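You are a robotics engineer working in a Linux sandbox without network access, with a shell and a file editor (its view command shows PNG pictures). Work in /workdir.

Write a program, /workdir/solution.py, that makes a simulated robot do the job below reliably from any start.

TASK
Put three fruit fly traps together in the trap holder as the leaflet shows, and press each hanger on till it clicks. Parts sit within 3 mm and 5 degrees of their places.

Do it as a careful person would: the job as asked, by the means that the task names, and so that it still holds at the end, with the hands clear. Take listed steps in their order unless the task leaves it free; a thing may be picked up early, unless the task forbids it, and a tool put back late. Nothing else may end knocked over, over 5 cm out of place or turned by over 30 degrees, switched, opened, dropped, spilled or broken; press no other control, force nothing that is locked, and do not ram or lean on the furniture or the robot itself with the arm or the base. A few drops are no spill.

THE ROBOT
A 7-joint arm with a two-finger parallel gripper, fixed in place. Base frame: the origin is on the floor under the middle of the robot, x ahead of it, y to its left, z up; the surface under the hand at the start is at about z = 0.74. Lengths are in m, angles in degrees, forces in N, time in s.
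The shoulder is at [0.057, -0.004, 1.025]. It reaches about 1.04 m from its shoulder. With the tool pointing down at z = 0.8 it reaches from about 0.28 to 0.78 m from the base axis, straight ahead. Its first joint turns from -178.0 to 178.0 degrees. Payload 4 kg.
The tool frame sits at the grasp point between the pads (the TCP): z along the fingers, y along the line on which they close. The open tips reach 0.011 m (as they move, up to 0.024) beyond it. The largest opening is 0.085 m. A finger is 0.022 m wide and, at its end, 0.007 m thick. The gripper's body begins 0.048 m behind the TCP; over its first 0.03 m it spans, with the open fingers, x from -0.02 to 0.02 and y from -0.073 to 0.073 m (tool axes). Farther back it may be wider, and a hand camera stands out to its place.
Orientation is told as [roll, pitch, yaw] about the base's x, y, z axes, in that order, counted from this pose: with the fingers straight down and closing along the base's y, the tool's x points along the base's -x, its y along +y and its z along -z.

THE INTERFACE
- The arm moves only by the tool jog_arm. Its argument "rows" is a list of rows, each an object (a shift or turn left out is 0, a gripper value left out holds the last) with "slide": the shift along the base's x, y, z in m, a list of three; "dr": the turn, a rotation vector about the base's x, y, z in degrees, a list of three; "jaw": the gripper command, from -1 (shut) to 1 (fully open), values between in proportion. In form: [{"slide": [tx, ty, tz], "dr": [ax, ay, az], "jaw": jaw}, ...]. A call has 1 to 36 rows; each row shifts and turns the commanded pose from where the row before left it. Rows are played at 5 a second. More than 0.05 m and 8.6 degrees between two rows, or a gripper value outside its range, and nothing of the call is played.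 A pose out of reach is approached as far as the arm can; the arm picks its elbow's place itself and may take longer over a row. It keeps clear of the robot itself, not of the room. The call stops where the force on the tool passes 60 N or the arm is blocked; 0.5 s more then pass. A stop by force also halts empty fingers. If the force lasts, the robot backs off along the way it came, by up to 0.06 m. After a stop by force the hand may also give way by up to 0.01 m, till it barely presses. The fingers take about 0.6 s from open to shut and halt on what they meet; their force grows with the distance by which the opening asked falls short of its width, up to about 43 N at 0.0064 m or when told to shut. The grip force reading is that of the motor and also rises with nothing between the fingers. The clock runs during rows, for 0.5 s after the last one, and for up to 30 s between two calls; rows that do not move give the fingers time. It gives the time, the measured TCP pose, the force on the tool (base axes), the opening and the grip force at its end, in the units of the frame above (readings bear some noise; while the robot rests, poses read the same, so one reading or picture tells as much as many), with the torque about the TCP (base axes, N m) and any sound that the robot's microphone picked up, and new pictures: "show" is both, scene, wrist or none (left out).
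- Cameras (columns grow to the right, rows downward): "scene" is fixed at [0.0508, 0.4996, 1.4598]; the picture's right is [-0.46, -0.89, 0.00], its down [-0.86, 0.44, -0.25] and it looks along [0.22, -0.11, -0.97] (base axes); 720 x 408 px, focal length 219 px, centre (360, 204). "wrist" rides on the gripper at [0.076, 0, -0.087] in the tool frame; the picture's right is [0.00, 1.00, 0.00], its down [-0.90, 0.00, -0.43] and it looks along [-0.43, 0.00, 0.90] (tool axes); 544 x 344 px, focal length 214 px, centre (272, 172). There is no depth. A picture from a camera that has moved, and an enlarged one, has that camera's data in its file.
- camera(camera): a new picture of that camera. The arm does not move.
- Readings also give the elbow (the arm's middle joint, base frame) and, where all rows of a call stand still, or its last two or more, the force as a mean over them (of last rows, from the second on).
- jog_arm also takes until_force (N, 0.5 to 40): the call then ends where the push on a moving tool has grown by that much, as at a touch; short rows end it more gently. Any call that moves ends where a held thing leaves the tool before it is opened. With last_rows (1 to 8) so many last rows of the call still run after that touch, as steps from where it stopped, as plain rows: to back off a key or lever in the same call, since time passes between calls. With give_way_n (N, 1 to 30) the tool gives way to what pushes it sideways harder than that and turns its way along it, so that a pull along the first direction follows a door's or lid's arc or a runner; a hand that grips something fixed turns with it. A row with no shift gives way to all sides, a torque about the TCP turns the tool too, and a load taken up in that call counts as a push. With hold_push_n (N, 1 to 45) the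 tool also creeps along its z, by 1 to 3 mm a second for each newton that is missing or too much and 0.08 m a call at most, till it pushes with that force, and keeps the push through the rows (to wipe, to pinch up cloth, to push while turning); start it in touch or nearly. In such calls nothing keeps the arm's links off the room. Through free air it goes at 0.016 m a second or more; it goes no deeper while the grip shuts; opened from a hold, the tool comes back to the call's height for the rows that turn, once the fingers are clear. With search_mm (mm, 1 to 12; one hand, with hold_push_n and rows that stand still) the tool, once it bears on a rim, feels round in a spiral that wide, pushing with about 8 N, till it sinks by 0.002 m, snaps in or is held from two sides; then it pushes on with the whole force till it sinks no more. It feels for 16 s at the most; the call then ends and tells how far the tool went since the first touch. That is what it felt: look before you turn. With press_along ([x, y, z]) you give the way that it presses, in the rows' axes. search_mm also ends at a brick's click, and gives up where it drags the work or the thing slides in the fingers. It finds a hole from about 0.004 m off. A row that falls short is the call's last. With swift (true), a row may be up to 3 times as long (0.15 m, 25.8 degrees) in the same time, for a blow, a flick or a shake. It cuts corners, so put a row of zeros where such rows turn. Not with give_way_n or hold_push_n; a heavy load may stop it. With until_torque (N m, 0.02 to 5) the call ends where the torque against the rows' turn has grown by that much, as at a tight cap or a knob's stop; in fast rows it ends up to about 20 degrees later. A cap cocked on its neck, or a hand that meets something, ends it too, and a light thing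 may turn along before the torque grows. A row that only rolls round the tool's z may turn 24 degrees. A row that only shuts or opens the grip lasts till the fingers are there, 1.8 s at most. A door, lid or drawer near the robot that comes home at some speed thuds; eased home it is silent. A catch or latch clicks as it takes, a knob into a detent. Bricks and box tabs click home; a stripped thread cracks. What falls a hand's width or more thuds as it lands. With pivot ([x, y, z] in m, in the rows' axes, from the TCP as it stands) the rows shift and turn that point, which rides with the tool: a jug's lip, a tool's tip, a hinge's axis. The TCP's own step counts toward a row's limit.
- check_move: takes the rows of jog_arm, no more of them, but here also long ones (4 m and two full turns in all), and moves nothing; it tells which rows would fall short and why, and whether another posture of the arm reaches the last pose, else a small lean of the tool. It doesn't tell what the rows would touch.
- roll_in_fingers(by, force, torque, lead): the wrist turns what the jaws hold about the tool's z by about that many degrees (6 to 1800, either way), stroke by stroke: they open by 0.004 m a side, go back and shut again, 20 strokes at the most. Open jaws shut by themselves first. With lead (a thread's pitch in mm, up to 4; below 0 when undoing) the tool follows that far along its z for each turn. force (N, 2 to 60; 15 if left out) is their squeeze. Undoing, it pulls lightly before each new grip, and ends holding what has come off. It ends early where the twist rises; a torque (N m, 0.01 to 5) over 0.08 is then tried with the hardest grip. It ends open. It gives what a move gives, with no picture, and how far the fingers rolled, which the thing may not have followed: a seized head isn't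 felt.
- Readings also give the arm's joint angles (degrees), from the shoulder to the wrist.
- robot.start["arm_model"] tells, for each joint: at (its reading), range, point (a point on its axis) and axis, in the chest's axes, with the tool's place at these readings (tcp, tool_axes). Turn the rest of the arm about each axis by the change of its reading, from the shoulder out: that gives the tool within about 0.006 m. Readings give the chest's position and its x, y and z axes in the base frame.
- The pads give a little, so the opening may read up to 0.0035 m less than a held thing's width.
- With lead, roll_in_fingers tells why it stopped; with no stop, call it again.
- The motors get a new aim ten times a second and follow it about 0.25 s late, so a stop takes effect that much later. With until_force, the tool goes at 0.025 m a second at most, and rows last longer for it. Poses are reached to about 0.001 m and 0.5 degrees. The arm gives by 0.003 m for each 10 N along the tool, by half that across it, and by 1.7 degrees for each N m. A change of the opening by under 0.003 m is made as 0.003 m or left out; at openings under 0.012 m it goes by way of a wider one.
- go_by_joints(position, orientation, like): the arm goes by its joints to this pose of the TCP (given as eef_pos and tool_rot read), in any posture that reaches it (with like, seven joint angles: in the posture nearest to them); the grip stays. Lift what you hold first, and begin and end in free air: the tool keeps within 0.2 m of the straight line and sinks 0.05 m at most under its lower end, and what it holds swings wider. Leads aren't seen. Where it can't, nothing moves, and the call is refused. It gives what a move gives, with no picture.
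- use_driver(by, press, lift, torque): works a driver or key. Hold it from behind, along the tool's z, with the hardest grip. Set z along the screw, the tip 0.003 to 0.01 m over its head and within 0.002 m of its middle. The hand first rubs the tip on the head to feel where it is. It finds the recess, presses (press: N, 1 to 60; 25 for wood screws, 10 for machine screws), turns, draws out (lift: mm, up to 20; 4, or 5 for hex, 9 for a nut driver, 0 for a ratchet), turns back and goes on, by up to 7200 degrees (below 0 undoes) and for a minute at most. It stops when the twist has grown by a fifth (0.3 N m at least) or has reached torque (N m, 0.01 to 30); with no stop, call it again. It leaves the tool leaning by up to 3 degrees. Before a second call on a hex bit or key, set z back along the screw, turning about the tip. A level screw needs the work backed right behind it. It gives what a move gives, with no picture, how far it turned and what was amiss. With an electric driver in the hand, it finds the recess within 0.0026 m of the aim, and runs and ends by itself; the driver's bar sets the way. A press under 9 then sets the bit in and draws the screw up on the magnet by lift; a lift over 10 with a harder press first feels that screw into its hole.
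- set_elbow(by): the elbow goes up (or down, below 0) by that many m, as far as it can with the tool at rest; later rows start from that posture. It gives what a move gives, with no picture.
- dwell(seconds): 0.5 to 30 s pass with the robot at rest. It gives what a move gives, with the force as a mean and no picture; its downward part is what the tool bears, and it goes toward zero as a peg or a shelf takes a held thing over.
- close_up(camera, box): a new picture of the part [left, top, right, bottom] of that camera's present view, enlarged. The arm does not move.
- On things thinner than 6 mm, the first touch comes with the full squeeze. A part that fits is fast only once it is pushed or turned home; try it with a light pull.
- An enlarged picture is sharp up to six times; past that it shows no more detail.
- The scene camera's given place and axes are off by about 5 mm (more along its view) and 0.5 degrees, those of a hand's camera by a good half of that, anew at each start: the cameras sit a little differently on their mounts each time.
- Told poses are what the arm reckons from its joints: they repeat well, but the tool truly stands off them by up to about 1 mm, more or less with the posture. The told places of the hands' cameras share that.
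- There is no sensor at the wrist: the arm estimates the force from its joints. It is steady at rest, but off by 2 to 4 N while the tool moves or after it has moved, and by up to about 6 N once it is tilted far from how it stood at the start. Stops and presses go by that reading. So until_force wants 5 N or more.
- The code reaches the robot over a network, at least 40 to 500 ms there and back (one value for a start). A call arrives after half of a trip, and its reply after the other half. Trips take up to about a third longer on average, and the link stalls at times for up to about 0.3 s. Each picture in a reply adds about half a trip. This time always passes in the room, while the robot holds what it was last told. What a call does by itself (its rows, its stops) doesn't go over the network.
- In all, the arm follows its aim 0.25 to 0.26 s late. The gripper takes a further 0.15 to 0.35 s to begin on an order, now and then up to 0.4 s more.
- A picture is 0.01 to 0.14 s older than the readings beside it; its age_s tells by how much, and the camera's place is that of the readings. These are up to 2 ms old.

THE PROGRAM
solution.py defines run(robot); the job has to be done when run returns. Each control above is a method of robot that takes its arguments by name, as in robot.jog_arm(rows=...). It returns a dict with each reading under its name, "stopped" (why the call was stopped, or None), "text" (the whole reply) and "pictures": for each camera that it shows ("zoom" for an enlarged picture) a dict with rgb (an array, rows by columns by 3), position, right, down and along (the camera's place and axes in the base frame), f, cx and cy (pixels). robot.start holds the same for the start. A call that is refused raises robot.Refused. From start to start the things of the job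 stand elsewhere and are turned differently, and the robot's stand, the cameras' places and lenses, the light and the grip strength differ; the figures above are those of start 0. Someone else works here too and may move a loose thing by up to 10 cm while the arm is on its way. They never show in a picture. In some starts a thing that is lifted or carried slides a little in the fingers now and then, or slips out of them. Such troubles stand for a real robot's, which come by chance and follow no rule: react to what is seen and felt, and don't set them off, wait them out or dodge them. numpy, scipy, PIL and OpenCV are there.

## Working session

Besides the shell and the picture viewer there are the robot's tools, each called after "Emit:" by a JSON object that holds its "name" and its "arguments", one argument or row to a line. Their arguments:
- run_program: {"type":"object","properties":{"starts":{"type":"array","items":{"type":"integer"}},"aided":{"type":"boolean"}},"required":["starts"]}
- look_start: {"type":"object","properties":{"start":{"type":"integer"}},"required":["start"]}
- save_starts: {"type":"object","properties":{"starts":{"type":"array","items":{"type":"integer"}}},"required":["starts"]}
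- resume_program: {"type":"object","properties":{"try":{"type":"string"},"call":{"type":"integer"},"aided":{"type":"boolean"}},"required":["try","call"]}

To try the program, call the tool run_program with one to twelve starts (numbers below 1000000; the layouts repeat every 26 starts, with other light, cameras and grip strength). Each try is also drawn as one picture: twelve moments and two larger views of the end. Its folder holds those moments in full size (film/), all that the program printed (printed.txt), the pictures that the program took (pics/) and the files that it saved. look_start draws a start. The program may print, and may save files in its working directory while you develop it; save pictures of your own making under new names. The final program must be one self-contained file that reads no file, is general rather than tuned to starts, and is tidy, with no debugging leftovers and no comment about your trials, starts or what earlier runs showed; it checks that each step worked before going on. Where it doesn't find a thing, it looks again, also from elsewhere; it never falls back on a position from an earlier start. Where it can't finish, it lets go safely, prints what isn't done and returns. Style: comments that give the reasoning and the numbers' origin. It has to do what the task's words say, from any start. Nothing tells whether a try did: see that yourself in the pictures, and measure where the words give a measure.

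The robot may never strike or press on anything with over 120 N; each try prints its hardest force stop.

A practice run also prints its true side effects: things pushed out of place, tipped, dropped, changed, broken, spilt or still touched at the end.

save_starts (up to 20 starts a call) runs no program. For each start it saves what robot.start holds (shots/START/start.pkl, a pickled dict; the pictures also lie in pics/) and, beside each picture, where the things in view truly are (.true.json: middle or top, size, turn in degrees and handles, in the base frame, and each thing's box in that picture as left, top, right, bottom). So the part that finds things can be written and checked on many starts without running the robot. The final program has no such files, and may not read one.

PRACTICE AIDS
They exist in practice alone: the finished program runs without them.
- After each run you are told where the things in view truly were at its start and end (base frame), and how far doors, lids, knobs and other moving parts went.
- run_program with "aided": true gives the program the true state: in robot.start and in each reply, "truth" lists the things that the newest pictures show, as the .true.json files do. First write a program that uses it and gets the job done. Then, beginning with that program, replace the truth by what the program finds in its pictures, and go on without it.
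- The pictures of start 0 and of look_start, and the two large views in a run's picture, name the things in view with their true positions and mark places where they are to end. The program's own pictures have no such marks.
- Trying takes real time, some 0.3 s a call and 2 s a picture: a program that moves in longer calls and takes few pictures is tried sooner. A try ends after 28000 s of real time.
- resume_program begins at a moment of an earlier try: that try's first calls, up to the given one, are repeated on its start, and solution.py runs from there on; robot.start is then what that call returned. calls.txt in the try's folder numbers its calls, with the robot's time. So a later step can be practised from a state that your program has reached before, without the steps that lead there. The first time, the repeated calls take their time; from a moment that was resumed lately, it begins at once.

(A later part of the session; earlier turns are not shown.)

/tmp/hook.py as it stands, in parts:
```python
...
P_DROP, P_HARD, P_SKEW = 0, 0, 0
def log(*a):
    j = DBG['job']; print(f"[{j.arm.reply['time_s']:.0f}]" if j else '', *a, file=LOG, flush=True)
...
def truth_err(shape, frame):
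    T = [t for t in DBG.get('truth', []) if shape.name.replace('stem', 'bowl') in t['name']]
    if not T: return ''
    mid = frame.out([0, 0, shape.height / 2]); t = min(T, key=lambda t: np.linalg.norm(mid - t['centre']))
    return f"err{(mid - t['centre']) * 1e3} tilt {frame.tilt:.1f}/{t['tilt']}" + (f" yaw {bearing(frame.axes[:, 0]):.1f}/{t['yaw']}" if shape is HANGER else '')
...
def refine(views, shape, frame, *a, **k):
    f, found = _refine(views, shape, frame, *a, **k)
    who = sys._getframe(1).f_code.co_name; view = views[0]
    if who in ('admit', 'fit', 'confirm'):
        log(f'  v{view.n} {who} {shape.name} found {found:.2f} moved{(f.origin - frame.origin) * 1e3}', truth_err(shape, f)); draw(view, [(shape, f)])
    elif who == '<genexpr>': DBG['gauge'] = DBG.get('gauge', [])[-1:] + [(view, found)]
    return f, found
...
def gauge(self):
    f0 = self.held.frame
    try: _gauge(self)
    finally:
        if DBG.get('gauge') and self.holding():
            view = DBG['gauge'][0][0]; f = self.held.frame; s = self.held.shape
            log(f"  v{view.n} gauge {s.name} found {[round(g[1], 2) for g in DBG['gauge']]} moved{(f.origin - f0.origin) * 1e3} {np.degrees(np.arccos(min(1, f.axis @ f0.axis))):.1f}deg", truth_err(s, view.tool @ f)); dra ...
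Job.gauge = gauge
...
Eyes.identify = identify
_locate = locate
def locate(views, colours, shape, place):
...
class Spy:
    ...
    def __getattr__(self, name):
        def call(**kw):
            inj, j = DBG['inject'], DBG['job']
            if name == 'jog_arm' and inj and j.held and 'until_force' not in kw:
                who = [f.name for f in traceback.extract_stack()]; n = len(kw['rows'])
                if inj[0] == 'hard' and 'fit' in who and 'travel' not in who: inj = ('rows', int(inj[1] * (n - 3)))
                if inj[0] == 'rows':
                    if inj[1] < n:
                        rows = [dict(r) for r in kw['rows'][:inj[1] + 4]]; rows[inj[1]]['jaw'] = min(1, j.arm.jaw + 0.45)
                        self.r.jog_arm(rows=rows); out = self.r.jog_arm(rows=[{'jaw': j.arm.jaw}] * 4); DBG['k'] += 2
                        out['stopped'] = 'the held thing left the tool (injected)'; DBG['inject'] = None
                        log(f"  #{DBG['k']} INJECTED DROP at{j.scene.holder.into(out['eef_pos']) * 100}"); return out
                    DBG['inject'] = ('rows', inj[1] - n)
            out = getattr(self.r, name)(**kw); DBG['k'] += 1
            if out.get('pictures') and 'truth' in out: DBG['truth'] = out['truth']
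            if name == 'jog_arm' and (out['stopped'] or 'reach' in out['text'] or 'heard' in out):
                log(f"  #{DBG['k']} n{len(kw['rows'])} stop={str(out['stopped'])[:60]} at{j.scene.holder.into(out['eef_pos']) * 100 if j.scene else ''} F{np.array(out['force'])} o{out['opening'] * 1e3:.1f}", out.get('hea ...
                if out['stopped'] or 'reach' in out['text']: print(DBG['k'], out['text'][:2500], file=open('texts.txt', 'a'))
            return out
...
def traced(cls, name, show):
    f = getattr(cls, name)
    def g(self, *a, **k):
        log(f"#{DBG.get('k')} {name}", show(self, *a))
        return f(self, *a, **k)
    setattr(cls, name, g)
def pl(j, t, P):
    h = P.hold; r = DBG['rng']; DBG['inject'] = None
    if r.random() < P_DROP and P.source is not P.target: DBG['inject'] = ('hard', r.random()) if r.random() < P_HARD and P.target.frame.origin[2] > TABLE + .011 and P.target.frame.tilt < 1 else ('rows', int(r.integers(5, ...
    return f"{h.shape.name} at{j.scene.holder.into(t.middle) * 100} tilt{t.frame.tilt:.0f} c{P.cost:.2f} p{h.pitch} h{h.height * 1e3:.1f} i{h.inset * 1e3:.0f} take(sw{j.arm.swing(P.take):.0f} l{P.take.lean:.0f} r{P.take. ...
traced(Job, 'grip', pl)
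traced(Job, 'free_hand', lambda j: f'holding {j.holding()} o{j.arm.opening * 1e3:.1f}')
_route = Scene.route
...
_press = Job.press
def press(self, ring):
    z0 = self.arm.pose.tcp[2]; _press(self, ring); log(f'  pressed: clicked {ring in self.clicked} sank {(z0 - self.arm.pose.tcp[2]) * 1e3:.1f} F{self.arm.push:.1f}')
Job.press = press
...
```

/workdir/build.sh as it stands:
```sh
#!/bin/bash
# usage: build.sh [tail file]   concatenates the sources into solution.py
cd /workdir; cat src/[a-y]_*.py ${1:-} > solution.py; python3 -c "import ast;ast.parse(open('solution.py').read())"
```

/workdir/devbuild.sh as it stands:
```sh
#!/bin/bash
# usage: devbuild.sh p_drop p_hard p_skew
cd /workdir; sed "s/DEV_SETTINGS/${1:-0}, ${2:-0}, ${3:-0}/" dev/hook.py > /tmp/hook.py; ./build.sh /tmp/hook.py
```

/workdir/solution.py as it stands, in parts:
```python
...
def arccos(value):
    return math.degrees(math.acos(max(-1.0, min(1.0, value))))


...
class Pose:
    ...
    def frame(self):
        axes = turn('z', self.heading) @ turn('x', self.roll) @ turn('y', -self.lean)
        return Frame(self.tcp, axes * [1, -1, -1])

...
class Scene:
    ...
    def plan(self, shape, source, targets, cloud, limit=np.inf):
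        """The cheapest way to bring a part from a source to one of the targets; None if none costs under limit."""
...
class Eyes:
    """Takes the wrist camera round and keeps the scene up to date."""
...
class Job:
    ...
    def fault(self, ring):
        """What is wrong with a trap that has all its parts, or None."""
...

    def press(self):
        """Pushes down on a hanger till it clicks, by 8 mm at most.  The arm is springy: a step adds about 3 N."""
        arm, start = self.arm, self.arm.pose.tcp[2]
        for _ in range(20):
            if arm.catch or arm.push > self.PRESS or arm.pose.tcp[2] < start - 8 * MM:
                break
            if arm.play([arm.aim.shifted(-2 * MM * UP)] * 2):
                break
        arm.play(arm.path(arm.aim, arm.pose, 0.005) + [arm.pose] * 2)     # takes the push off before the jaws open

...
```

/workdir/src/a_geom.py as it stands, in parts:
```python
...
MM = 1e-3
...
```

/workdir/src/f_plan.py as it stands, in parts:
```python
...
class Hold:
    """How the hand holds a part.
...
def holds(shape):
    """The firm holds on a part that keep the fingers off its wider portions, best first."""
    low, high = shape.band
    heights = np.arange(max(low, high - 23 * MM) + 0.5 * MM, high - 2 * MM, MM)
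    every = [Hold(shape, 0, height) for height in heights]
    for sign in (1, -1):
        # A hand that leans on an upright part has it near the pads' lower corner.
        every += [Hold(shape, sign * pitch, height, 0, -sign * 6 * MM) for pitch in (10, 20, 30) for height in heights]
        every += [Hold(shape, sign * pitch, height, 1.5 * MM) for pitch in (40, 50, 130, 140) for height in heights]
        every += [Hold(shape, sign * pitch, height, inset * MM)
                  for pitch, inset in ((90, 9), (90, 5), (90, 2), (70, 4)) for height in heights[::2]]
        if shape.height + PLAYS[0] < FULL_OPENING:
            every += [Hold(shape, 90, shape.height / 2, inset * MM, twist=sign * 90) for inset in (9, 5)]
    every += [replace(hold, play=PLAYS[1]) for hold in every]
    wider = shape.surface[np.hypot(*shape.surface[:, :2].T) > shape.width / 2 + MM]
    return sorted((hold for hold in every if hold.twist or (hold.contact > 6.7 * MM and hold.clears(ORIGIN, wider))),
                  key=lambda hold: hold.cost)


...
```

```bash
cd /workdir && python3 - <<'EOF'
def sub(p, a, b):
    s=open(p).read(); assert s.count(a)==1, (p, a, s.count(a)); open(p,'w').write(s.replace(a,b))
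F='src/f_plan.py'
sub(F, '''            every += [Hold(shape, 90, shape.height / 2, inset * MM, twist=sign * 90) for inset in (9, 5)]
''', '''            every += [Hold(shape, 90, shape.height / 2, inset * MM, offset * MM, sign * 90)
                      for inset, offset in ((9, 0), (5, 0), (4, 6), (4, -6))]
''')
EOF
./build.sh; cd dev; export OMP_NUM_THREADS=1 OPENBLAS_NUM_THREADS=1
(timeout 560 python3 kin.py 6 30 0 > /tmp/k1.txt 2>&1 &); timeout 560 python3 kin.py 100 30 0.15 > /tmp/k2.txt 2>&1; cat /tmp/k1.txt /tmp/k2.txt
```

```text
6 OK grips 19 mishaps 0 maxcost 1.7 t564 cpu32 strain0.47  
7 OK grips 18 mishaps 0 maxcost 1.6 t530 cpu23 strain0.97  
8 OK grips 21 mishaps 0 maxcost 1.7 t601 cpu77 strain0.90  
Traceback (most recent call last):
  File "/workdir/dev/kin.py", line 65, in <module>
    for seed in range(a, a + n): one(seed, fallen, n == 1)
                                 ~~~^^^^^^^^^^^^^^^^^^^^^^
  File "/workdir/dev/kin.py", line 57, in one
    with contextlib.redirect_stdout(out): j.do()
                                          ~~~~^^
  File "/workdir/solution.py", line 1541, in do
    self.persist(self.build, shape, ring)
    ~~~~~~~~~~~~^^^^^^^^^^^^^^^^^^^^^^^^^
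  File "/workdir/solution.py", line 1555, in persist
    return step(*arguments)
  File "/workdir/solution.py", line 1565, in build
    self.add(shape, ring)
    ~~~~~~~~^^^^^^^^^^^^^
  File "/workdir/solution.py", line 1668, in add
    if thing := self.handiest(things, to_seat):
                ~~~~~~~~~~~~~^^^^^^^^^^^^^^^^^
  File "/workdir/solution.py", line 1636, in handiest
    plans = [(planner(thing), thing) for thing in things]
              ~~~~~~~^^^^^^^
  File "/workdir/solution.py", line 1610, in plan_seat
    return next(filter(None, plans), None)
  File "/workdir/solution.py", line 1608, in <genexpr>
    plans = (scene.plan(shape, Site(thing.frame, taking), [Site(seat, leaving, trap)], cloud)
             ~~~~~~~~~~^^^^^^^^^^^^^^^^^^^^^^^^^^^^^^^^^^^^^^^^^^^^^^^^^^^^^^^^^^^^^^^^^^^^^^
  File "/workdir/solution.py", line 1230, in plan
    known[hold.pitch, hold.twist] = {site: self.approaches(hold, site) for site in near}
                                           ~~~~~~~~~~~~~~~^^^^^^^^^^^^
  File "/workdir/solution.py", line 1183, in approaches
    slant, pose = 180 - hand.tilt, Pose.of(hand)
                                   ~~~~~~~^^^^^^
  File "/workdir/solution.py", line 148, in of
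    return Pose(frame.origin, bearing(y) + 90, bearing([-z[2], x[2]]), -math.degrees(math.asin(y[2])))
                                                                                     ~~~~~~~~~^^^^^^
ValueError: math domain error
100 OK grips 22 mishaps 0 maxcost 2.7 t637 cpu60 strain0.77  
101 OK grips 22 mishaps 0 maxcost 2.2 t645 cpu94 strain0.74  
102 OK grips 20 mishaps 0 maxcost 1.9 t589 cpu44 strain0.93  
103 OK grips 23 mishaps 0 maxcost 1.7 t654 cpu71 strain0.52  
104 OK grips 19 mishaps 0 maxcost 1.6 t569 cpu34 strain0.93  
105 OK grips 19 mishaps 0 maxcost 1.6 t569 cpu40 strain0.52  
106 OK grips 22 mishaps 0 maxcost 1.6 t640 cpu33 strain0.74  
107 OK grips 20 mishaps 0 maxcost 1.7 t593 cpu54 strain0.37  
Traceback (most recent call last):
  File "/workdir/dev/kin.py", line 65, in <module>
    for seed in range(a, a + n): one(seed, fallen, n == 1)
                                 ~~~^^^^^^^^^^^^^^^^^^^^^^
  File "/workdir/dev/kin.py", line 57, in one
    with contextlib.redirect_stdout(out): j.do()
                                          ~~~~^^
  File "/workdir/solution.py", line 1541, in do
    self.persist(self.build, shape, ring)
    ~~~~~~~~~~~~^^^^^^^^^^^^^^^^^^^^^^^^^
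  File "/workdir/solution.py", line 1555, in persist
    return step(*arguments)
  File "/workdir/solution.py", line 1565, in build
    self.add(shape, ring)
    ~~~~~~~~^^^^^^^^^^^^^
  File "/workdir/solution.py", line 1668, in add
    if thing := self.handiest(things, to_seat):
                ~~~~~~~~~~~~~^^^^^^^^^^^^^^^^^
  File "/workdir/solution.py", line 1636, in handiest
    plans = [(planner(thing), thing) for thing in things]
              ~~~~~~~^^^^^^^
  File "/workdir/solution.py", line 1610, in plan_seat
    return next(filter(None, plans), None)
  File "/workdir/solution.py", line 1608, in <genexpr>
    plans = (scene.plan(shape, Site(thing.frame, taking), [Site(seat, leaving, trap)], cloud)
             ~~~~~~~~~~^^^^^^^^^^^^^^^^^^^^^^^^^^^^^^^^^^^^^^^^^^^^^^^^^^^^^^^^^^^^^^^^^^^^^^
  File "/workdir/solution.py", line 1230, in plan
    known[hold.pitch, hold.twist] = {site: self.approaches(hold, site) for site in near}
                                           ~~~~~~~~~~~~~~~^^^^^^^^^^^^
  File "/workdir/solution.py", line 1183, in approaches
    slant, pose = 180 - hand.tilt, Pose.of(hand)
                                   ~~~~~~~^^^^^^
  File "/workdir/solution.py", line 148, in of
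    return Pose(frame.origin, bearing(y) + 90, bearing([-z[2], x[2]]), -math.degrees(math.asin(y[2])))
                                                                                     ~~~~~~~~~^^^^^^
ValueError: math domain error
```

```bash
cd /workdir && sed -i 's/-math.degrees(math.asin(y\[2\])))/arccos(y[2]) - 90)/' src/a_geom.py && grep -n "arccos\|asin" src/*.py && ./build.sh; cd dev; export OMP_NUM_THREADS=1 OPENBLAS_NUM_THREADS=1
(timeout 3000 python3 kin.py 9 60 0 > /tmp/k1.txt 2>&1 &); (timeout 3000 python3 kin.py 108 60 0.15 > /tmp/k2.txt 2>&1 &) ; sleep 1
```

```text
src/a_geom.py:63:def arccos(value):
src/a_geom.py:121:        return arccos(self.axes[2, 2])
src/a_geom.py:148:        return Pose(frame.origin, bearing(y) + 90, bearing([-z[2], x[2]]), arccos(y[2]) - 90)
src/b_shapes.py:57:                outward = level(bearing(eye) + side * np.degrees(np.arccos(grazing)))
src/e_arm.py:82:        dip = arccos((span ** 2 + self.fore ** 2 - self.upper ** 2) / (2 * span * self.fore))
src/e_arm.py:84:        bend = arccos(math.cos(slope) * (finger[0] * x + finger[1] * y) / out + math.sin(slope) * finger[2])
```

```bash
cd /workdir && python3 - <<'EOF'
def sub(p, a, b):
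    s=open(p).read(); assert s.count(a)==1, (p, a, s.count(a)); open(p,'w').write(s.replace(a,b))
H='dev/hook.py'
sub(H, "min(1, j.arm.jaw + 0.45)", "min(1, 2 * (j.plan.hold.width + .012) / .085 - 1)")
sub(H, '''def press(self, ring):
    z0 = self.arm.pose.tcp[2]; _press(self, ring); log(f'  pressed: clicked {ring in self.clicked} sank''', '''def press(self):
    if P_SKEW and self.held and DBG['rng'].random() < .5: return log('  PRESS SKIPPED')
    z0 = self.arm.pose.tcp[2]; _press(self); log(f'  pressed: clicked {self.arm.catch} sank''')
sub(H, "traced(Job, 'free_hand'", "traced(Job, 'press_from_above', lambda j, r: r)\ntraced(Job, 'straighten', lambda j, r: (r, j.fault(r)))\ntraced(Job, 'free_hand'")
sub(H, "p{h.pitch} h{", "p{h.pitch} tw{h.twist:.0f} pl{h.play * 1e3:.0f} h{")
sub(H, "    elif who == '<genexpr>'", "    elif who == '<genexpr>' and sys._getframe(2).f_code.co_name == 'gauge'")
sub(H, "_locate = locate", '''_confirm = Eyes.confirm
def confirm(self, t):
    f0 = t.frame; ok = _confirm(self, t)
    log(f'  confirm {t.shape.name} {ok} moved{(t.frame.origin - f0.origin) * 1e3}', truth_err(t.shape, t.frame)); return ok
Eyes.confirm = confirm
_locate = locate''')
sub(H, "    f0 = self.held.frame\n", "    f0 = self.held.frame; DBG['gauge'] = []\n")
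sub(H, "{np.degrees(np.arccos(min(1, f.axis @ f0.axis))):.1f}deg\"", "{np.degrees(np.arccos(min(1, f.axis @ f0.axis))):.1f}deg o{self.arm.opening * 1e3:.1f} g{self.arm.reply['grip_force']}\"")
EOF
./devbuild.sh 0 0 0 && python3 -c "import ast;ast.parse(open('solution.py').read())"; cat /tmp/k1.txt /tmp/k2.txt
```

```text
(no output)
```

Emit:
{"name": "run_program", "arguments": {
  "starts": [2,3,4,8,11,12,60,31,32,36,27,52],
  "aided": true
}}

```text
start 2: the program ran to its end; ended at 970 s after 407 calls; force stops 0; side effects: none; picture: runs/024_start2/film.png
truly, at the start (base frame, m): trap bowl middle [0.374, 0.764, 0.804], turned -139.0 degrees; lure cage middle [0.483, 0.27, 0.751], turned 123.0 degrees; lure plug middle [0.309, 0.622, 0.756], turned -81.0 degrees; trap dome middle [0.699, 0.289, 0.779], turned 160.0 degrees; trap bowl middle [0.218, 0.799, 0.804], turned 56.0 degrees; lure cage middle [0.381, 0.328, 0.751], turned 168.0 degrees; lure plug middle [0.443, 0.116, 0.756], turned 53.0 degrees; trap dome middle [0.82, 0.18, 0.779], turned 61.0 degrees; trap bowl middle [0.112, 0.456, 0.804], turned 1.0 degrees; lure cage middle [0.471, 0.557, 0.751], turned -54.0 degrees; lure plug middle [0.424, 0.207, 0.756], turned -33.0 degrees; trap dome middle [0.568, 0.137, 0.779], turned 173.0 degrees; trap hanger middle [0.603, 0.328, 0.751], turned 14.0 degrees; trap hanger middle [0.292, 0.284, 0.751], turned -29.0 degrees; trap hanger middle [0.579, 0.44, 0.751], turned 126.0 degrees; leaflet middle [0.641, 0.601, 0.873], turned -41.0 degrees
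truly, at the end (base frame, m): trap bowl middle [0.542, 0.366, 0.816], turned -169.0 degrees; lure cage middle [0.541, 0.365, 0.809], turned 124.0 degrees; lure plug middle [0.541, 0.366, 0.818], turned -144.0 degrees; trap dome middle [0.453, 0.454, 0.83], turned 175.0 degrees; trap bowl middle [0.453, 0.453, 0.816], turned 26.0 degrees; lure cage middle [0.454, 0.453, 0.809], turned 168.0 degrees; lure plug middle [0.363, 0.542, 0.818], turned 113.0 degrees; trap dome middle [0.541, 0.366, 0.83], turned 80.0 degrees; trap bowl middle [0.363, 0.542, 0.816], turned 0.0 degrees; lure cage middle [0.363, 0.542, 0.809], turned -26.0 degrees; lure plug middle [0.453, 0.455, 0.818], turned -19.0 degrees; trap dome middle [0.363, 0.542, 0.83], turned -128.0 degrees; trap hanger middle [0.453, 0.453, 0.887], turned 137.0 degrees; trap hanger middle [0.542, 0.366, 0.887], turned 136.0 degrees; trap hanger middle [0.363, 0.542, 0.887], turned -45.0 degrees

start 3: the program ran to its end; ended at 897 s after 321 calls; force stops 0; side effects: none; picture: runs/024_start3/film.png
truly, at the start (base frame, m): trap bowl middle [0.063, 0.651, 0.804], turned -174.0 degrees; lure cage middle [0.382, 0.451, 0.751], turned 144.0 degrees; lure plug middle [0.269, 0.544, 0.756], turned 58.0 degrees; trap dome middle [0.495, 0.317, 0.779], turned -32.0 degrees; trap bowl middle [0.219, 0.838, 0.804], turned -140.0 degrees; lure cage middle [0.361, 0.282, 0.751], turned 79.0 degrees; lure plug middle [0.227, 0.482, 0.756], turned -108.0 degrees; trap dome middle [0.699, 0.314, 0.779], turned 89.0 degrees; trap bowl middle [0.312, 0.736, 0.804], turned -40.0 degrees; lure cage middle [0.249, 0.395, 0.751], turned 148.0 degrees; lure plug middle [0.107, 0.534, 0.756],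 turned 162.0 degrees; trap dome middle [0.58, 0.147, 0.779], turned -135.0 degrees; trap hanger middle [0.535, 0.536, 0.751], turned 174.0 degrees; trap hanger middle [0.439, 0.407, 0.751], turned -30.0 degrees; trap hanger middle [0.611, 0.404, 0.751], turned 167.0 degrees
truly, at the end (base frame, m): trap bowl middle [0.365, 0.613, 0.816], turned 172.0 degrees; lure cage middle [0.541, 0.435, 0.809], turned 145.0 degrees; lure plug middle [0.542, 0.436, 0.818], turned 27.0 degrees; trap dome middle [0.541, 0.435, 0.83], turned -32.0 degrees; trap bowl middle [0.541, 0.436, 0.816], turned -171.0 degrees; lure cage middle [0.365, 0.613, 0.809], turned 95.0 degrees; lure plug middle [0.365, 0.614, 0.818], turned -108.0 degrees; trap dome middle [0.364, 0.614, 0.83], turned 134.0 degrees; trap bowl middle [0.454, 0.524, 0.816], turned -55.0 degrees; lure cage middle [0.454, 0.523, 0.809], turned 133.0 degrees; lure plug middle [0.455, 0.523, 0.818], turned 131.0 degrees; trap dome middle [0.454, 0.523, 0.83], turned -90.0 degrees; trap hanger middle [0.365, 0.613, 0.887], turned 138.0 degrees; trap hanger middle [0.454, 0.524, 0.887], turned -47.0 degrees

start 4: the program ran to its end; ended at 979 s after 413 calls; force stops 0; side effects: none; picture: runs/024_start4/film.png
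truly, at the start (base frame, m): trap bowl middle [0.321, 0.785, 0.804], turned 133.0 degrees; lure cage middle [0.16, 0.338, 0.751], turned -130.0 degrees; lure plug middle [0.413, 0.272, 0.756], turned -24.0 degrees; trap dome middle [0.677, 0.258, 0.779], turned -31.0 degrees; trap bowl middle [0.287, 0.613, 0.804], turned -40.0 degrees; lure cage middle [0.286, 0.417, 0.751], turned -53.0 degrees; lure plug middle [0.366, 0.174, 0.756], turned 33.0 degrees; trap dome middle [0.689, 0.059, 0.779], turned 143.0 degrees; trap bowl middle [0.188, 0.515, 0.804], turned 34.0 degrees; lure cage middle [0.535, 0.413, 0.751], turned 26.0 degrees; lure plug middle [0.214, 0.37, 0.756], turned -48.0 degrees; trap dome middle [0.499, 0.048, 0.779], turned 15.0 degrees; trap hanger middle [0.596, 0.334, 0.751], turned -51.0 degrees; trap hanger middle [0.31, 0.2, 0.751], turned -123.0 degrees; trap hanger middle [0.394, 0.344, 0.751], turned -140.0 degrees
truly, at the end (base frame, m): trap bowl middle [0.542, 0.293, 0.816], turned 87.0 degrees; lure cage middle [0.453, 0.383, 0.809], turned -159.0 degrees; lure plug middle [0.453, 0.383, 0.818], turned 0.0 degrees; trap dome middle [0.542, 0.293, 0.83], turned -106.0 degrees; trap bowl middle [0.365, 0.472, 0.816], turned -54.0 degrees; lure cage middle [0.365, 0.472, 0.809], turned -52.0 degrees; lure plug middle [0.542, 0.293, 0.818], turned 34.0 degrees; trap dome middle [0.452, 0.383, 0.83], turned -171.0 degrees; trap bowl middle [0.453, 0.383, 0.816], turned 4.0 degrees; lure cage middle [0.542, 0.294, 0.809], turned -49.0 degrees; lure plug middle [0.364, 0.472, 0.818], turned -51.0 degrees; trap dome middle [0.364, 0.471, 0.83], turned 75.0 degrees; trap hanger middle [0.453, 0.383, 0.887], turned 135.0 degrees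; trap hanger middle [0.542, 0.293, 0.887], turned -45.0 degrees; trap hanger middle [0.365, 0.472, 0.887], turned -45.0 degrees; leaflet middle [0.695, 0.504, 0.873], turned -40.0 degrees

start 8: the program ran to its end; ended at 843 s after 358 calls; force stops 0; side effects: none; picture: runs/024_start8/film.png
truly, at the start (base frame, m): trap bowl middle [0.277, 0.777, 0.804], turned -156.0 degrees; lure cage middle [0.147, 0.402, 0.751], turned 140.0 degrees; lure plug middle [0.214, 0.38, 0.756], turned 132.0 degrees; trap dome middle [0.591, 0.345, 0.779], turned -41.0 degrees; trap bowl middle [-0.056, 0.713, 0.804], turned -26.0 degrees; lure cage middle [0.345, 0.281, 0.751], turned 139.0 degrees; lure plug middle [0.205, 0.662, 0.756], turned 107.0 degrees; trap dome middle [0.573, 0.046, 0.779], turned 99.0 degrees; trap bowl middle [0.032, 0.591, 0.804], turned 52.0 degrees; lure cage middle [0.374, 0.172, 0.751], turned 125.0 degrees; lure plug middle [0.158, 0.569, 0.756], turned -81.0 degrees; trap dome middle [0.519, 0.191, 0.779], turned 163.0 degrees; trap hanger middle [0.474, 0.454, 0.751], turned -153.0 degrees; trap hanger middle [0.488, 0.486, 0.751], turned -82.0 degrees; trap hanger middle [0.194, 0.458, 0.751], turned 10.0 degrees
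truly, at the end (base frame, m): trap bowl middle [0.471, 0.366, 0.816], turned 175.0 degrees; lure cage middle [0.47, 0.366, 0.809], turned 96.0 degrees; lure plug middle [0.292, 0.544, 0.818], turned 136.0 degrees; trap dome middle [0.47, 0.366, 0.83], turned 50.0 degrees; trap bowl middle [0.382, 0.453, 0.816], turned -65.0 degrees; lure cage middle [0.382, 0.453, 0.809], turned 161.0 degrees; lure plug middle [0.47, 0.367, 0.818], turned 76.0 degrees; trap dome middle [0.382, 0.452, 0.83], turned 150.0 degrees; trap bowl middle [0.293, 0.543, 0.816], turned 22.0 degrees; lure cage middle [0.293, 0.543, 0.809], turned 170.0 degrees; lure plug middle [0.382, 0.452, 0.818], turned -107.0 degrees; trap dome middle [0.293, 0.544, 0.83], turned -149.0 degrees; trap hanger middle [0.382, 0.453, 0.887], turned -46.0 degrees; trap hanger middle [0.293, 0.543, 0.887], turned 135.0 degrees; trap hanger middle [0.471, 0.366, 0.887], turned -45.0 degrees; leaflet middle [0.62, 0.604, 0.873], turned -56.0 degrees

start 11: the program ran to its end; ended at 756 s after 342 calls; force stops 0; side effects: none; picture: runs/024_start11/film.png
truly, at the start (base frame, m): trap bowl middle [0.317, 0.706, 0.804], turned 140.0 degrees; lure cage middle [0.49, 0.239, 0.751], turned 71.0 degrees; lure plug middle [0.206, 0.529, 0.756], turned 71.0 degrees; trap dome middle [0.652, 0.265, 0.779], turned -146.0 degrees; trap bowl middle [0.002, 0.715, 0.804], turned -6.0 degrees; lure cage middle [0.495, 0.589, 0.751], turned 24.0 degrees; lure plug middle [0.59, 0.455, 0.756], turned -115.0 degrees; trap dome middle [0.757, 0.067, 0.779], turned -79.0 degrees; trap bowl middle [0.296, 0.318, 0.804], turned 162.0 degrees; lure cage middle [0.423, 0.194, 0.751], turned -143.0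 degrees; lure plug middle [0.22, 0.401, 0.756], turned -152.0 degrees; trap dome middle [0.558, 0.059, 0.779], turned 158.0 degrees; trap hanger middle [0.303, 0.45, 0.751], turned 155.0 degrees; trap hanger middle [0.542, 0.177, 0.751], turned -99.0 degrees; trap hanger middle [0.544, 0.523, 0.751], turned -88.0 degrees
truly, at the end (base frame, m): trap bowl middle [0.542, 0.366, 0.816], turned 109.0 degrees; lure cage middle [0.454, 0.454, 0.809], turned 85.0 degrees; lure plug middle [0.454, 0.455, 0.818], turned 43.0 degrees; trap dome middle [0.364, 0.543, 0.83], turned -101.0 degrees; trap bowl middle [0.454, 0.454, 0.816], turned -51.0 degrees; lure cage middle [0.541, 0.366, 0.809], turned 84.0 degrees; lure plug middle [0.541, 0.366, 0.818], turned -57.0 degrees; trap dome middle [0.542, 0.366, 0.83], turned -49.0 degrees; trap bowl middle [0.363, 0.542, 0.816], turned -169.0 degrees; lure cage middle [0.364, 0.542, 0.809], turned -99.0 degrees; lure plug middle [0.363, 0.543, 0.818], turned -154.0 degrees; trap dome middle [0.454, 0.454, 0.83], turned -157.0 degrees; trap hanger middle [0.454, 0.454, 0.887], turned -47.0 degrees; trap hanger middle [0.363, 0.542, 0.887], turned 134.0 degrees; trap hanger middle [0.542, 0.366, 0.887], turned 134.0 degrees

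start 12: the program ran to its end; ended at 867 s after 334 calls; force stops 0; side effects: none; picture: runs/024_start12/film.png
truly, at the start (base frame, m): trap bowl middle [0.521, 0.162, 0.804], turned -166.0 degrees; lure cage middle [0.646, 0.235, 0.751], turned -99.0 degrees; lure plug middle [0.432, -0.198, 0.756], turned -174.0 degrees; trap dome middle [0.675, -0.347, 0.779], turned 55.0 degrees; trap bowl middle [0.341, 0.31, 0.804], turned 94.0 degrees; lure cage middle [0.275, -0.037, 0.751], turned 110.0 degrees; lure plug middle [0.668, 0.04, 0.756], turned -99.0 degrees; trap dome middle [0.425, -0.481, 0.779], turned 39.0 degrees; trap bowl middle [0.347, 0.161, 0.804], turned 8.0 degrees; lure cage middle [0.317, 0.066, 0.751], turned 67.0 degrees; lure plug middle [0.357, -0.346, 0.756], turned -62.0 degrees; trap dome middle [0.371, -0.092, 0.779], turned -100.0 degrees; trap hanger middle [0.442, -0.269, 0.751], turned -94.0 degrees; trap hanger middle [0.406, 0.018, 0.751], turned -83.0 degrees; trap hanger middle [0.69, -0.065, 0.751], turned -94.0 degrees
truly, at the end (base frame, m): trap bowl middle [0.542, 0.025, 0.816], turned 164.0 degrees; lure cage middle [0.541, 0.024, 0.809], turned -113.0 degrees; lure plug middle [0.541, -0.101, 0.818], turned -162.0 degrees; trap dome middle [0.541, -0.227, 0.83], turned 25.0 degrees; trap bowl middle [0.541, -0.1, 0.816], turned 34.0 degrees; lure cage middle [0.541, -0.227, 0.809], turned 94.0 degrees; lure plug middle [0.54, -0.227, 0.818], turned -143.0 degrees; trap dome middle [0.542, 0.024, 0.83], turned 100.0 degrees; trap bowl middle [0.541, -0.226, 0.816], turned -52.0 degrees; lure cage middle [0.541, -0.1, 0.809], turned 37.0 degrees; lure plug middle [0.541, 0.025, 0.818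], turned -14.0 degrees; trap dome middle [0.541, -0.1, 0.83], turned -85.0 degrees; trap hanger middle [0.542, 0.025, 0.887], turned 89.0 degrees; trap hanger middle [0.541, -0.1, 0.887], turned 89.0 degrees; trap hanger middle [0.541, -0.226, 0.887], turned -91.0 degrees; leaflet middle [0.822, -0.036, 0.873], turned -88.0 degrees

start 60: the program ran to its end; ended at 1162 s after 448 calls; force stops 0; side effects: none; picture: runs/024_start60/film.png
truly, at the start (base frame, m): trap bowl middle [0.277, 0.777, 0.804], turned -156.0 degrees; lure cage middle [0.147, 0.402, 0.751], turned 140.0 degrees; lure plug middle [0.214, 0.38, 0.756], turned 132.0 degrees; trap dome middle [0.591, 0.345, 0.779], turned -41.0 degrees; trap bowl middle [-0.056, 0.713, 0.804], turned -26.0 degrees; lure cage middle [0.345, 0.281, 0.751], turned 139.0 degrees; lure plug middle [0.205, 0.662, 0.756], turned 107.0 degrees; trap dome middle [0.573, 0.046, 0.779], turned 99.0 degrees; trap bowl middle [0.032, 0.591, 0.804], turned 52.0 degrees; lure cage middle [0.374, 0.172, 0.751], turned 125.0 degrees; lure plug middle [0.158, 0.569, 0.756], turned -81.0 degrees; trap dome middle [0.519, 0.191, 0.779], turned 163.0 degrees; trap hanger middle [0.474, 0.454, 0.751], turned -153.0 degrees; trap hanger middle [0.488, 0.486, 0.751], turned -82.0 degrees; trap hanger middle [0.194, 0.458, 0.751], turned 10.0 degrees
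truly, at the end (base frame, m): trap bowl middle [0.472, 0.365, 0.816], turned 171.0 degrees; lure cage middle [0.471, 0.365, 0.809], turned 95.0 degrees; lure plug middle [0.382, 0.456, 0.818], turned 117.0 degrees; trap dome middle [0.472, 0.364, 0.83], turned 49.0 degrees; trap bowl middle [0.382, 0.454, 0.816], turned -72.0 degrees; lure cage middle [0.382, 0.455, 0.809], turned 154.0 degrees; lure plug middle [0.292, 0.543, 0.818], turned 74.0 degrees; trap dome middle [0.382, 0.455, 0.83], turned 144.0 degrees; trap bowl middle [0.292, 0.542, 0.816], turned 7.0 degrees; lure cage middle [0.292, 0.542, 0.809], turned 156.0 degrees; lure plug middle [0.472, 0.365, 0.818], turned -133.0 degrees; trap dome middle [0.292, 0.542, 0.83], turned -167.0 degrees; trap hanger middle [0.472, 0.365, 0.887], turned -47.0 degrees; trap hanger middle [0.292, 0.542, 0.887], turned 136.0 degrees; trap hanger middle [0.382, 0.454, 0.887], turned -43.0 degrees; leaflet middle [0.62, 0.604, 0.873], turned -56.0 degrees

start 31: the program ran to its end; ended at 842 s after 376 calls; force stops 0; side effects: none; picture: runs/024_start31/film.png
truly, at the start (base frame, m): trap bowl middle [0.185, 0.713, 0.804], turned 159.0 degrees; lure cage middle [0.224, 0.575, 0.751], turned 172.0 degrees; lure plug middle [0.103, 0.644, 0.756], turned 57.0 degrees; trap dome middle [0.651, 0.232, 0.779], turned 91.0 degrees; trap bowl middle [0.124, 0.428, 0.804], turned 16.0 degrees; lure cage middle [0.359, 0.159, 0.751], turned -16.0 degrees; lure plug middle [0.244, 0.347, 0.756], turned 75.0 degrees; trap dome middle [0.764, 0.119, 0.779], turned -172.0 degrees; trap bowl middle [0.409, 0.552, 0.804], turned -155.0 degrees; lure cage middle [0.6, 0.378, 0.751], turned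 -103.0 degrees; lure plug middle [0.375, 0.322, 0.756], turned -30.0 degrees; trap dome middle [0.509, 0.158, 0.779], turned 29.0 degrees; trap hanger middle [0.293, 0.408, 0.751], turned -146.0 degrees; trap hanger middle [0.44, 0.272, 0.751], turned -16.0 degrees; trap hanger middle [0.435, 0.062, 0.751], turned 88.0 degrees
truly, at the end (base frame, m): trap bowl middle [0.505, 0.331, 0.816], turned 114.0 degrees; lure cage middle [0.33, 0.506, 0.809], turned 156.0 degrees; lure plug middle [0.506, 0.331, 0.818], turned 8.0 degrees; trap dome middle [0.331, 0.506, 0.83], turned 136.0 degrees; trap bowl middle [0.33, 0.506, 0.816], turned -50.0 degrees; lure cage middle [0.417, 0.419, 0.809], turned 16.0 degrees; lure plug middle [0.331, 0.506, 0.818], turned 75.0 degrees; trap dome middle [0.505, 0.33, 0.83], turned -142.0 degrees; trap bowl middle [0.417, 0.419, 0.816], turned -154.0 degrees; lure cage middle [0.506, 0.331, 0.809], turned -164.0 degrees; lure plug middle [0.417, 0.419, 0.818], turned -14.0 degrees; trap dome middle [0.417, 0.419, 0.83], turned 61.0 degrees; trap hanger middle [0.417, 0.419, 0.887], turned 137.0 degrees; trap hanger middle [0.505, 0.331, 0.887], turned 136.0 degrees; trap hanger middle [0.33, 0.506, 0.887], turned -47.0 degrees

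start 32: the program ran to its end; ended at 941 s after 355 calls; force stops 0; side effects: none; picture: runs/024_start32/film.png
truly, at the start (base frame, m): trap bowl middle [0.51, 0.328, 0.804], turned -124.0 degrees; lure cage middle [0.309, 0.126, 0.751], turned -131.0 degrees; lure plug middle [0.425, 0.142, 0.756], turned 161.0 degrees; trap dome middle [0.551, -0.215, 0.779], turned 173.0 degrees; trap bowl middle [0.514, 0.547, 0.804], turned -31.0 degrees; lure cage middle [0.458, 0.442, 0.751], turned 164.0 degrees; lure plug middle [0.465, 0.016, 0.756], turned -4.0 degrees; trap dome middle [0.475, -0.335, 0.779], turned 152.0 degrees; trap bowl middle [0.64, 0.105, 0.804], turned 55.0 degrees; lure cage middle [0.32, 0.004, 0.751], turned -10.0 degrees; lure plug middle [0.388, -0.074, 0.756], turned 178.0 degrees; trap dome middle [0.431, -0.219, 0.779], turned -87.0 degrees; trap hanger middle [0.644, -0.081, 0.751], turned -145.0 degrees; trap hanger middle [0.301, -0.234, 0.751], turned -146.0 degrees; trap hanger middle [0.392, -0.133, 0.751], turned -172.0 degrees
truly, at the end (base frame, m): trap bowl middle [0.542, 0.176, 0.816], turned -139.0 degrees; lure cage middle [0.542, 0.05, 0.809], turned -148.0 degrees; lure plug middle [0.543, 0.176, 0.818], turned 164.0 degrees; trap dome middle [0.542, 0.176, 0.83], turned -142.0 degrees; trap bowl middle [0.54, -0.075, 0.816], turned -90.0 degrees; lure cage middle [0.542, 0.176, 0.809], turned 133.0 degrees; lure plug middle [0.542, 0.051, 0.818], turned -6.0 degrees; trap dome middle [0.542, 0.051, 0.83], turned -163.0 degrees; trap bowl middle [0.541, 0.05, 0.816], turned 54.0 degrees; lure cage middle [0.54, -0.076, 0.809], turned -25.0 degrees; lure plug middle [0.541, -0.076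, 0.818], turned 178.0 degrees; trap dome middle [0.54, -0.076, 0.83], turned -57.0 degrees; trap hanger middle [0.54, -0.075, 0.887], turned -91.0 degrees; trap hanger middle [0.542, 0.176, 0.887], turned 91.0 degrees; trap hanger middle [0.541, 0.05, 0.887], turned 89.0 degrees; leaflet middle [0.821, -0.008, 0.873], turned -88.0 degrees

start 36: the program ran to its end; ended at 955 s after 396 calls; force stops 0; side effects: none; picture: runs/024_start36/film.png
truly, at the start (base frame, m): trap bowl middle [0.697, 0.254, 0.804], turned -154.0 degrees; lure cage middle [0.43, -0.103, 0.751], turned 31.0 degrees; lure plug middle [0.669, 0.139, 0.756], turned -60.0 degrees; trap dome middle [0.541, -0.337, 0.779], turned 26.0 degrees; trap bowl middle [0.548, 0.411, 0.804], turned 17.0 degrees; lure cage middle [0.664, -0.026, 0.751], turned 71.0 degrees; lure plug middle [0.362, -0.047, 0.756], turned 7.0 degrees; trap dome middle [0.438, -0.454, 0.779], turned -173.0 degrees; trap bowl middle [0.369, 0.156, 0.804], turned 95.0 degrees; lure cage middle [0.639, 0.066, 0.751], turned 97.0 degrees; lure plug middle [0.437, 0.03, 0.756], turned -22.0 degrees; trap dome middle [0.401, -0.251, 0.779], turned 42.0 degrees; trap hanger middle [0.603, -0.077, 0.752], turned 64.0 degrees; trap hanger middle [0.365, -0.109, 0.751], turned -34.0 degrees; trap hanger middle [0.658, -0.418, 0.751], turned 115.0 degrees; leaflet middle [0.821, -0.104, 0.873], turned -93.0 degrees
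truly, at the end (base frame, m): trap bowl middle [0.54, -0.176, 0.816], turned 177.0 degrees; lure cage middle [0.541, 0.075, 0.809], turned 60.0 degrees; lure plug middle [0.54, -0.176, 0.818], turned -165.0 degrees; trap dome middle [0.542, -0.05, 0.83], turned 55.0 degrees; trap bowl middle [0.542, 0.075, 0.816], turned -13.0 degrees; lure cage middle [0.54, -0.176, 0.809], turned 26.0 degrees; lure plug middle [0.542, -0.051, 0.818], turned 23.0 degrees; trap dome middle [0.54, -0.176, 0.83], turned -143.0 degrees; trap bowl middle [0.541, -0.05, 0.816], turned 65.0 degrees; lure cage middle [0.541, -0.05, 0.809], turned -9.0 degrees; lure plug middle [0.542, 0.074, 0.818], turned -8.0 degrees; trap dome middle [0.542, 0.075, 0.83], turned 86.0 degrees; trap hanger middle [0.54, -0.176, 0.887], turned -90.0 degrees; trap hanger middle [0.541, -0.05, 0.887], turned 89.0 degrees; trap hanger middle [0.542, 0.075, 0.887], turned -91.0 degrees; leaflet middle [0.821, -0.104, 0.873], turned -93.0 degrees

start 27: the program ran to its end; ended at 802 s after 342 calls; force stops 0; side effects: none; picture: runs/024_start27/film.png
truly, at the start (base frame, m): trap bowl middle [0.301, 0.789, 0.804], turned 61.0 degrees; lure cage middle [0.378, 0.202, 0.751], turned 149.0 degrees; lure plug middle [0.291, 0.424, 0.756], turned -44.0 degrees; trap dome middle [0.699, 0.285, 0.779], turned -76.0 degrees; trap bowl middle [0.313, 0.573, 0.804], turned 175.0 degrees; lure cage middle [0.32, 0.245, 0.751], turned -135.0 degrees; lure plug middle [0.304, 0.356, 0.756], turned 15.0 degrees; trap dome middle [0.752, 0.024, 0.779], turned -14.0 degrees; trap bowl middle [0.127, 0.497, 0.804], turned -111.0 degrees; lure cage middle [0.604, 0.456, 0.751], turned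 -93.0 degrees; lure plug middle [0.489, 0.131, 0.756], turned -127.0 degrees; trap dome middle [0.603, 0.065, 0.779], turned 52.0 degrees; trap hanger middle [0.494, 0.277, 0.751], turned -28.0 degrees; trap hanger middle [0.544, 0.204, 0.751], turned -153.0 degrees; trap hanger middle [0.37, 0.305, 0.751], turned -153.0 degrees
truly, at the end (base frame, m): trap bowl middle [0.577, 0.331, 0.816], turned 2.0 degrees; lure cage middle [0.4, 0.508, 0.809], turned 179.0 degrees; lure plug middle [0.489, 0.419, 0.818], turned -59.0 degrees; trap dome middle [0.578, 0.33, 0.83], turned -136.0 degrees; trap bowl middle [0.4, 0.507, 0.816], turned 175.0 degrees; lure cage middle [0.489, 0.418, 0.809], turned -135.0 degrees; lure plug middle [0.578, 0.331, 0.818], turned 0.0 degrees; trap dome middle [0.489, 0.419, 0.83], turned 32.0 degrees; trap bowl middle [0.489, 0.419, 0.816], turned -141.0 degrees; lure cage middle [0.578, 0.33, 0.809], turned -168.0 degrees; lure plug middle [0.401, 0.507, 0.818], turned -83.0 degrees; trap dome middle [0.4, 0.507, 0.83], turned 97.0 degrees; trap hanger middle [0.577, 0.331, 0.887], turned 135.0 degrees; trap hanger middle [0.4, 0.507, 0.887], turned -45.0 degrees; trap hanger middle [0.489, 0.419, 0.887], turned -45.0 degrees

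start 52: the program ran to its end; ended at 983 s after 421 calls; force stops 0; side effects: none; picture: runs/024_start52/film.png
truly, at the start (base frame, m): trap bowl middle [0.272, 0.705, 0.804], turned 143.0 degrees; lure cage middle [0.509, 0.569, 0.751], turned 173.0 degrees; lure plug middle [0.156, 0.415, 0.756], turned -20.0 degrees; trap dome middle [0.581, 0.482, 0.779], turned 172.0 degrees; trap bowl middle [-0.034, 0.727, 0.804], turned 52.0 degrees; lure cage middle [0.294, 0.352, 0.751], turned 175.0 degrees; lure plug middle [0.4, 0.692, 0.756], turned -20.0 degrees; trap dome middle [0.657, 0.02, 0.779], turned 99.0 degrees; trap bowl middle [0.073, 0.618, 0.804], turned -151.0 degrees; lure cage middle [0.16, 0.539, 0.751], turned 103.0 degrees; lure plug middle [0.411, 0.342, 0.756], turned -92.0 degrees; trap dome middle [0.646, 0.272, 0.779], turned -178.0 degrees; trap hanger middle [0.55, 0.133, 0.751], turned -97.0 degrees; trap hanger middle [0.223, 0.394, 0.751], turned 77.0 degrees; trap hanger middle [0.691, 0.181, 0.751], turned -16.0 degrees
truly, at the end (base frame, m): trap bowl middle [0.416, 0.489, 0.816], turned 128.0 degrees; lure cage middle [0.505, 0.4, 0.809], turned 95.0 degrees; lure plug middle [0.328, 0.578, 0.818], turned -17.0 degrees; trap dome middle [0.504, 0.4, 0.83], turned 110.0 degrees; trap bowl middle [0.505, 0.4, 0.816], turned -10.0 degrees; lure cage middle [0.328, 0.578, 0.809], turned -170.0 degrees; lure plug middle [0.505, 0.399, 0.818], turned -93.0 degrees; trap dome middle [0.416, 0.49, 0.83], turned 160.0 degrees; trap bowl middle [0.328, 0.578, 0.816], turned -165.0 degrees; lure cage middle [0.416, 0.489, 0.809], turned 74.0 degrees; lure plug middle [0.416, 0.49, 0.818], turned -77.0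 degrees; trap dome middle [0.328, 0.578, 0.83], turned -132.0 degrees; trap hanger middle [0.328, 0.578, 0.887], turned -46.0 degrees; trap hanger middle [0.416, 0.489, 0.887], turned -44.0 degrees; trap hanger middle [0.505, 0.4, 0.887], turned 134.0 degrees
```

```bash
cd /workdir; for r in runs/024_*; do echo "== $r"; grep -E "PRINT|Traceback|LOCATE|straighten|press_from|stop=[^N]|^\[[0-9]+\] end" $r/log.txt | cut -c1-190; done; cat /tmp/k1.txt /tmp/k2.txt | grep -v " OK grips .* mishaps 0"; grep -c OK /tmp/k1.txt /tmp/k2.txt
```

```text
== runs/024_start11
[539] #244 straighten (0, "its hanger's eye does not lie along the holder")
[756] PRINT All three traps are together, and each hanger has clicked.
[756] end real 1866 cpu 129
== runs/024_start12
[867] PRINT All three traps are together, and each hanger has clicked.
[867] end real 2051 cpu 128
== runs/024_start2
[462] PRINT Looking again, since the plug is no longer where it was.
[637]   #252 n28 stop=stopped in row 15: the held thing left the tool; the command at[ 22.9 -11.3  11.2] F[-0.7  1.   0.8] o0.0 
[641] PRINT Looking again, since a free move ended early: stopped in row 15: the held thing left the tool; the commanded pose is now the measured one.
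[800] #323 straighten (0, "its hanger's eye does not lie along the holder")
[970] PRINT All three traps are together, and each hanger has clicked.
[970] end real 2489 cpu 178
== runs/024_start27
[802] PRINT All three traps are together, and each hanger has clicked.
[802] end real 2109 cpu 149
== runs/024_start3
[859] PRINT Leaving a step undone, since the hand cannot get at a hanger.
[897] PRINT Trap 3 is not done: it lacks its hanger.
[897] end real 2397 cpu 299
== runs/024_start31
[353] PRINT Looking again, since the jaws did not close on the plug as they should.
[697] #306 straighten (1, 'it stands off the middle of its ring')
[823] #366 straighten (2, 'it stands off the middle of its ring')
[842] PRINT All three traps are together, and each hanger has clicked.
[842] end real 2072 cpu 157
== runs/024_start32
[916] #345 straighten (2, 'it stands off the middle of its ring')
[940] PRINT All three traps are together, and each hanger has clicked.
[940] end real 2251 cpu 169
== runs/024_start36
[557] PRINT Looking again, since the hand cannot get at the hanger as it lies.
[853]   #344 n5 stop=stopped in row 5: the force on the tool changed by as much a at[ 13.5 -15.9   3. ] F[ 2.3 -1.2  1.5] o22.3 
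[930] #384 straighten (2, 'it stands off the middle of its ring')
[954] PRINT All three traps are together, and each hanger has clicked.
[954] end real 2431 cpu 188
== runs/024_start4
[708]   #312 n10 stop=stopped in row 9: the held thing left the tool; the commande at[  1.4 -17.4   6.3] F[0.6 1.3 0.1] o0.0 
[710] PRINT Looking again, since a free move ended early: stopped in row 9: the held thing left the tool; the commanded pose is now the measured one.
[777]   #336 n6 stop=stopped in row 6: the held thing left the tool; the commande at[  3.  -17.    5.1] F[ 2.3  2.9 -1.3] o0.0 
[779] PRINT Looking again, since a free move ended early: stopped in row 6: the held thing left the tool; the commanded pose is now the measured one.
[876]   v94-97 LOCATE hanger place[338.3 231.4 757.5] q0.72 at[  3.4 -18.9   1.1] okTrue err[-0.2  0.1  0.3] tilt 114.1/113 yaw 22.8/23.0 cpu68
[979] PRINT All three traps are together, and each hanger has clicked.
[979] end real 2623 cpu 273
== runs/024_start52
[790]   #339 n5 stop=stopped in row 4: the force on the tool changed by as much a at[ 43.4 -14.3   4.2] F[ 2.9 -1.2  0.7] o22.7 
[791] PRINT Looking again, since the hanger did not get down to the table.
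[962] #410 straighten (2, "its hanger's eye does not lie along the holder")
[983] PRINT All three traps are together, and each hanger has clicked.
[983] end real 2368 cpu 175
== runs/024_start60
[379] PRINT Looking again, since the cage is no longer where it was.
[742] #281 straighten (0, 'it stands off the middle of its ring')
[760] #290 straighten (0, "its hanger's eye does not lie along the holder")
[777] #299 straighten (0, "its hanger's eye does not lie along the holder")
[847]   #328 n28 stop=stopped in row 16: the held thing left the tool; the command at[  8.8 -14.4   5.1] F[ 1.8 -0.3  0.7] o0.0 
[851] PRINT Looking again, since a free move ended early: stopped in row 16: the held thing left the tool; the commanded pose is now the measured one.
[1162] PRINT All three traps are together, and each hanger has clicked.
[1162] end real 2717 cpu 224
== runs/024_start8
[705] #297 straighten (1, "its hanger's eye does not lie along the holder")
[843] PRINT All three traps are together, and each hanger has clicked.
[843] end real 2089 cpu 144
22 FAIL grips 21 mishaps 8 maxcost 2.4 t559 cpu48 strain0.86  Looking again, since no free way was found. | Looking again, since no free way was found. | Looking again, since no free way was found. | Looking again, since no free way was found. | Looking again, since no free way was found. | Looking again, since no free way was found. | Looking again, since no 
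    left [('dome', [-43.9, 2.5], 0, 45, 0.79), ('cage', [-20.1, -9.5], 0, 45, 0.56), ('plug', [28.8, -14.1], 0, 45, 0.52), ('hanger', [-4.0, 9.6], 90, -31, 0.7), ('bowl', [28.3, 20.0], 0, 80, 0.84)] leaflet [ 1.  17.5]
30 FAIL grips 18 mishaps 0 maxcost 1.9 t548 cpu179 strain0.87  Leaving a step undone, since the hand cannot get at a hanger. | Trap 3 is not done: it lacks its hanger.
    left [('hanger', [2.4, 7.0], 90, 60, 0.67)] leaflet [ 4.  13.5]
35 FAIL grips 13 mishaps 8 maxcost 2.0 t388 cpu12 strain0.86  Looking again, since no free way was found. | Looking again, since no further bowl was found. | Looking again, since no further bowl was found. | Looking again, since no further bowl was found. | Looking again, since no further bowl was found. | Looking again, since no further bowl was found. | Look
    left [('dome', [31.6, 1.9], 0, 45, 0.68), ('cage', [8.6, -22.8], 0, 45, 0.38), ('plug', [-44.8, -15.8], 0, 45, 0.66), ('hanger', [-15.9, -15.5], 90, -13, 0.49)] leaflet [ 4.  13.5]
109 FAIL grips 14 mishaps 0 maxcost 1.6 t432 cpu29 strain0.78  Leaving a step undone, since the hand cannot get at a dome. | Trap 3 is not done: it lacks its dome, hanger.
    left [('dome', [-35.6, -16.0], 127, 161, 0.6), ('hanger', [18.9, -21.9], 90, -156, 0.35)] leaflet [ 4.  17.5]
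119 FAIL grips 19 mishaps 0 maxcost 3.4 t578 cpu110 strain0.46  Leaving a step undone, since the hand cannot get at a dome. | Trap 3 is not done: it lacks its dome, hanger.
    left [('dome', [1.1, -11.3], 127, 99, 0.44), ('hanger', [39.7, 2.6], 90, 38, 0.68)] leaflet [ 8.5 15. ]
120 FAIL grips 17 mishaps 8 maxcost 1.6 t508 cpu188 strain0.73  Looking again, since no free way was found. | Looking again, since no free way was found. | Looking again, since no free way was found. | Looking again, since no free way was found. | Looking again, since no free way was found. | Looking again, since no free way was found. | Looking again, since no 
    left [('dome', [11.1, -12.3], 127, 114, 0.45), ('hanger', [2.4, 8.3], 90, -71, 0.64)] leaflet [ 9.5 15.5]
/tmp/k1.txt:28
/tmp/k2.txt:24
```

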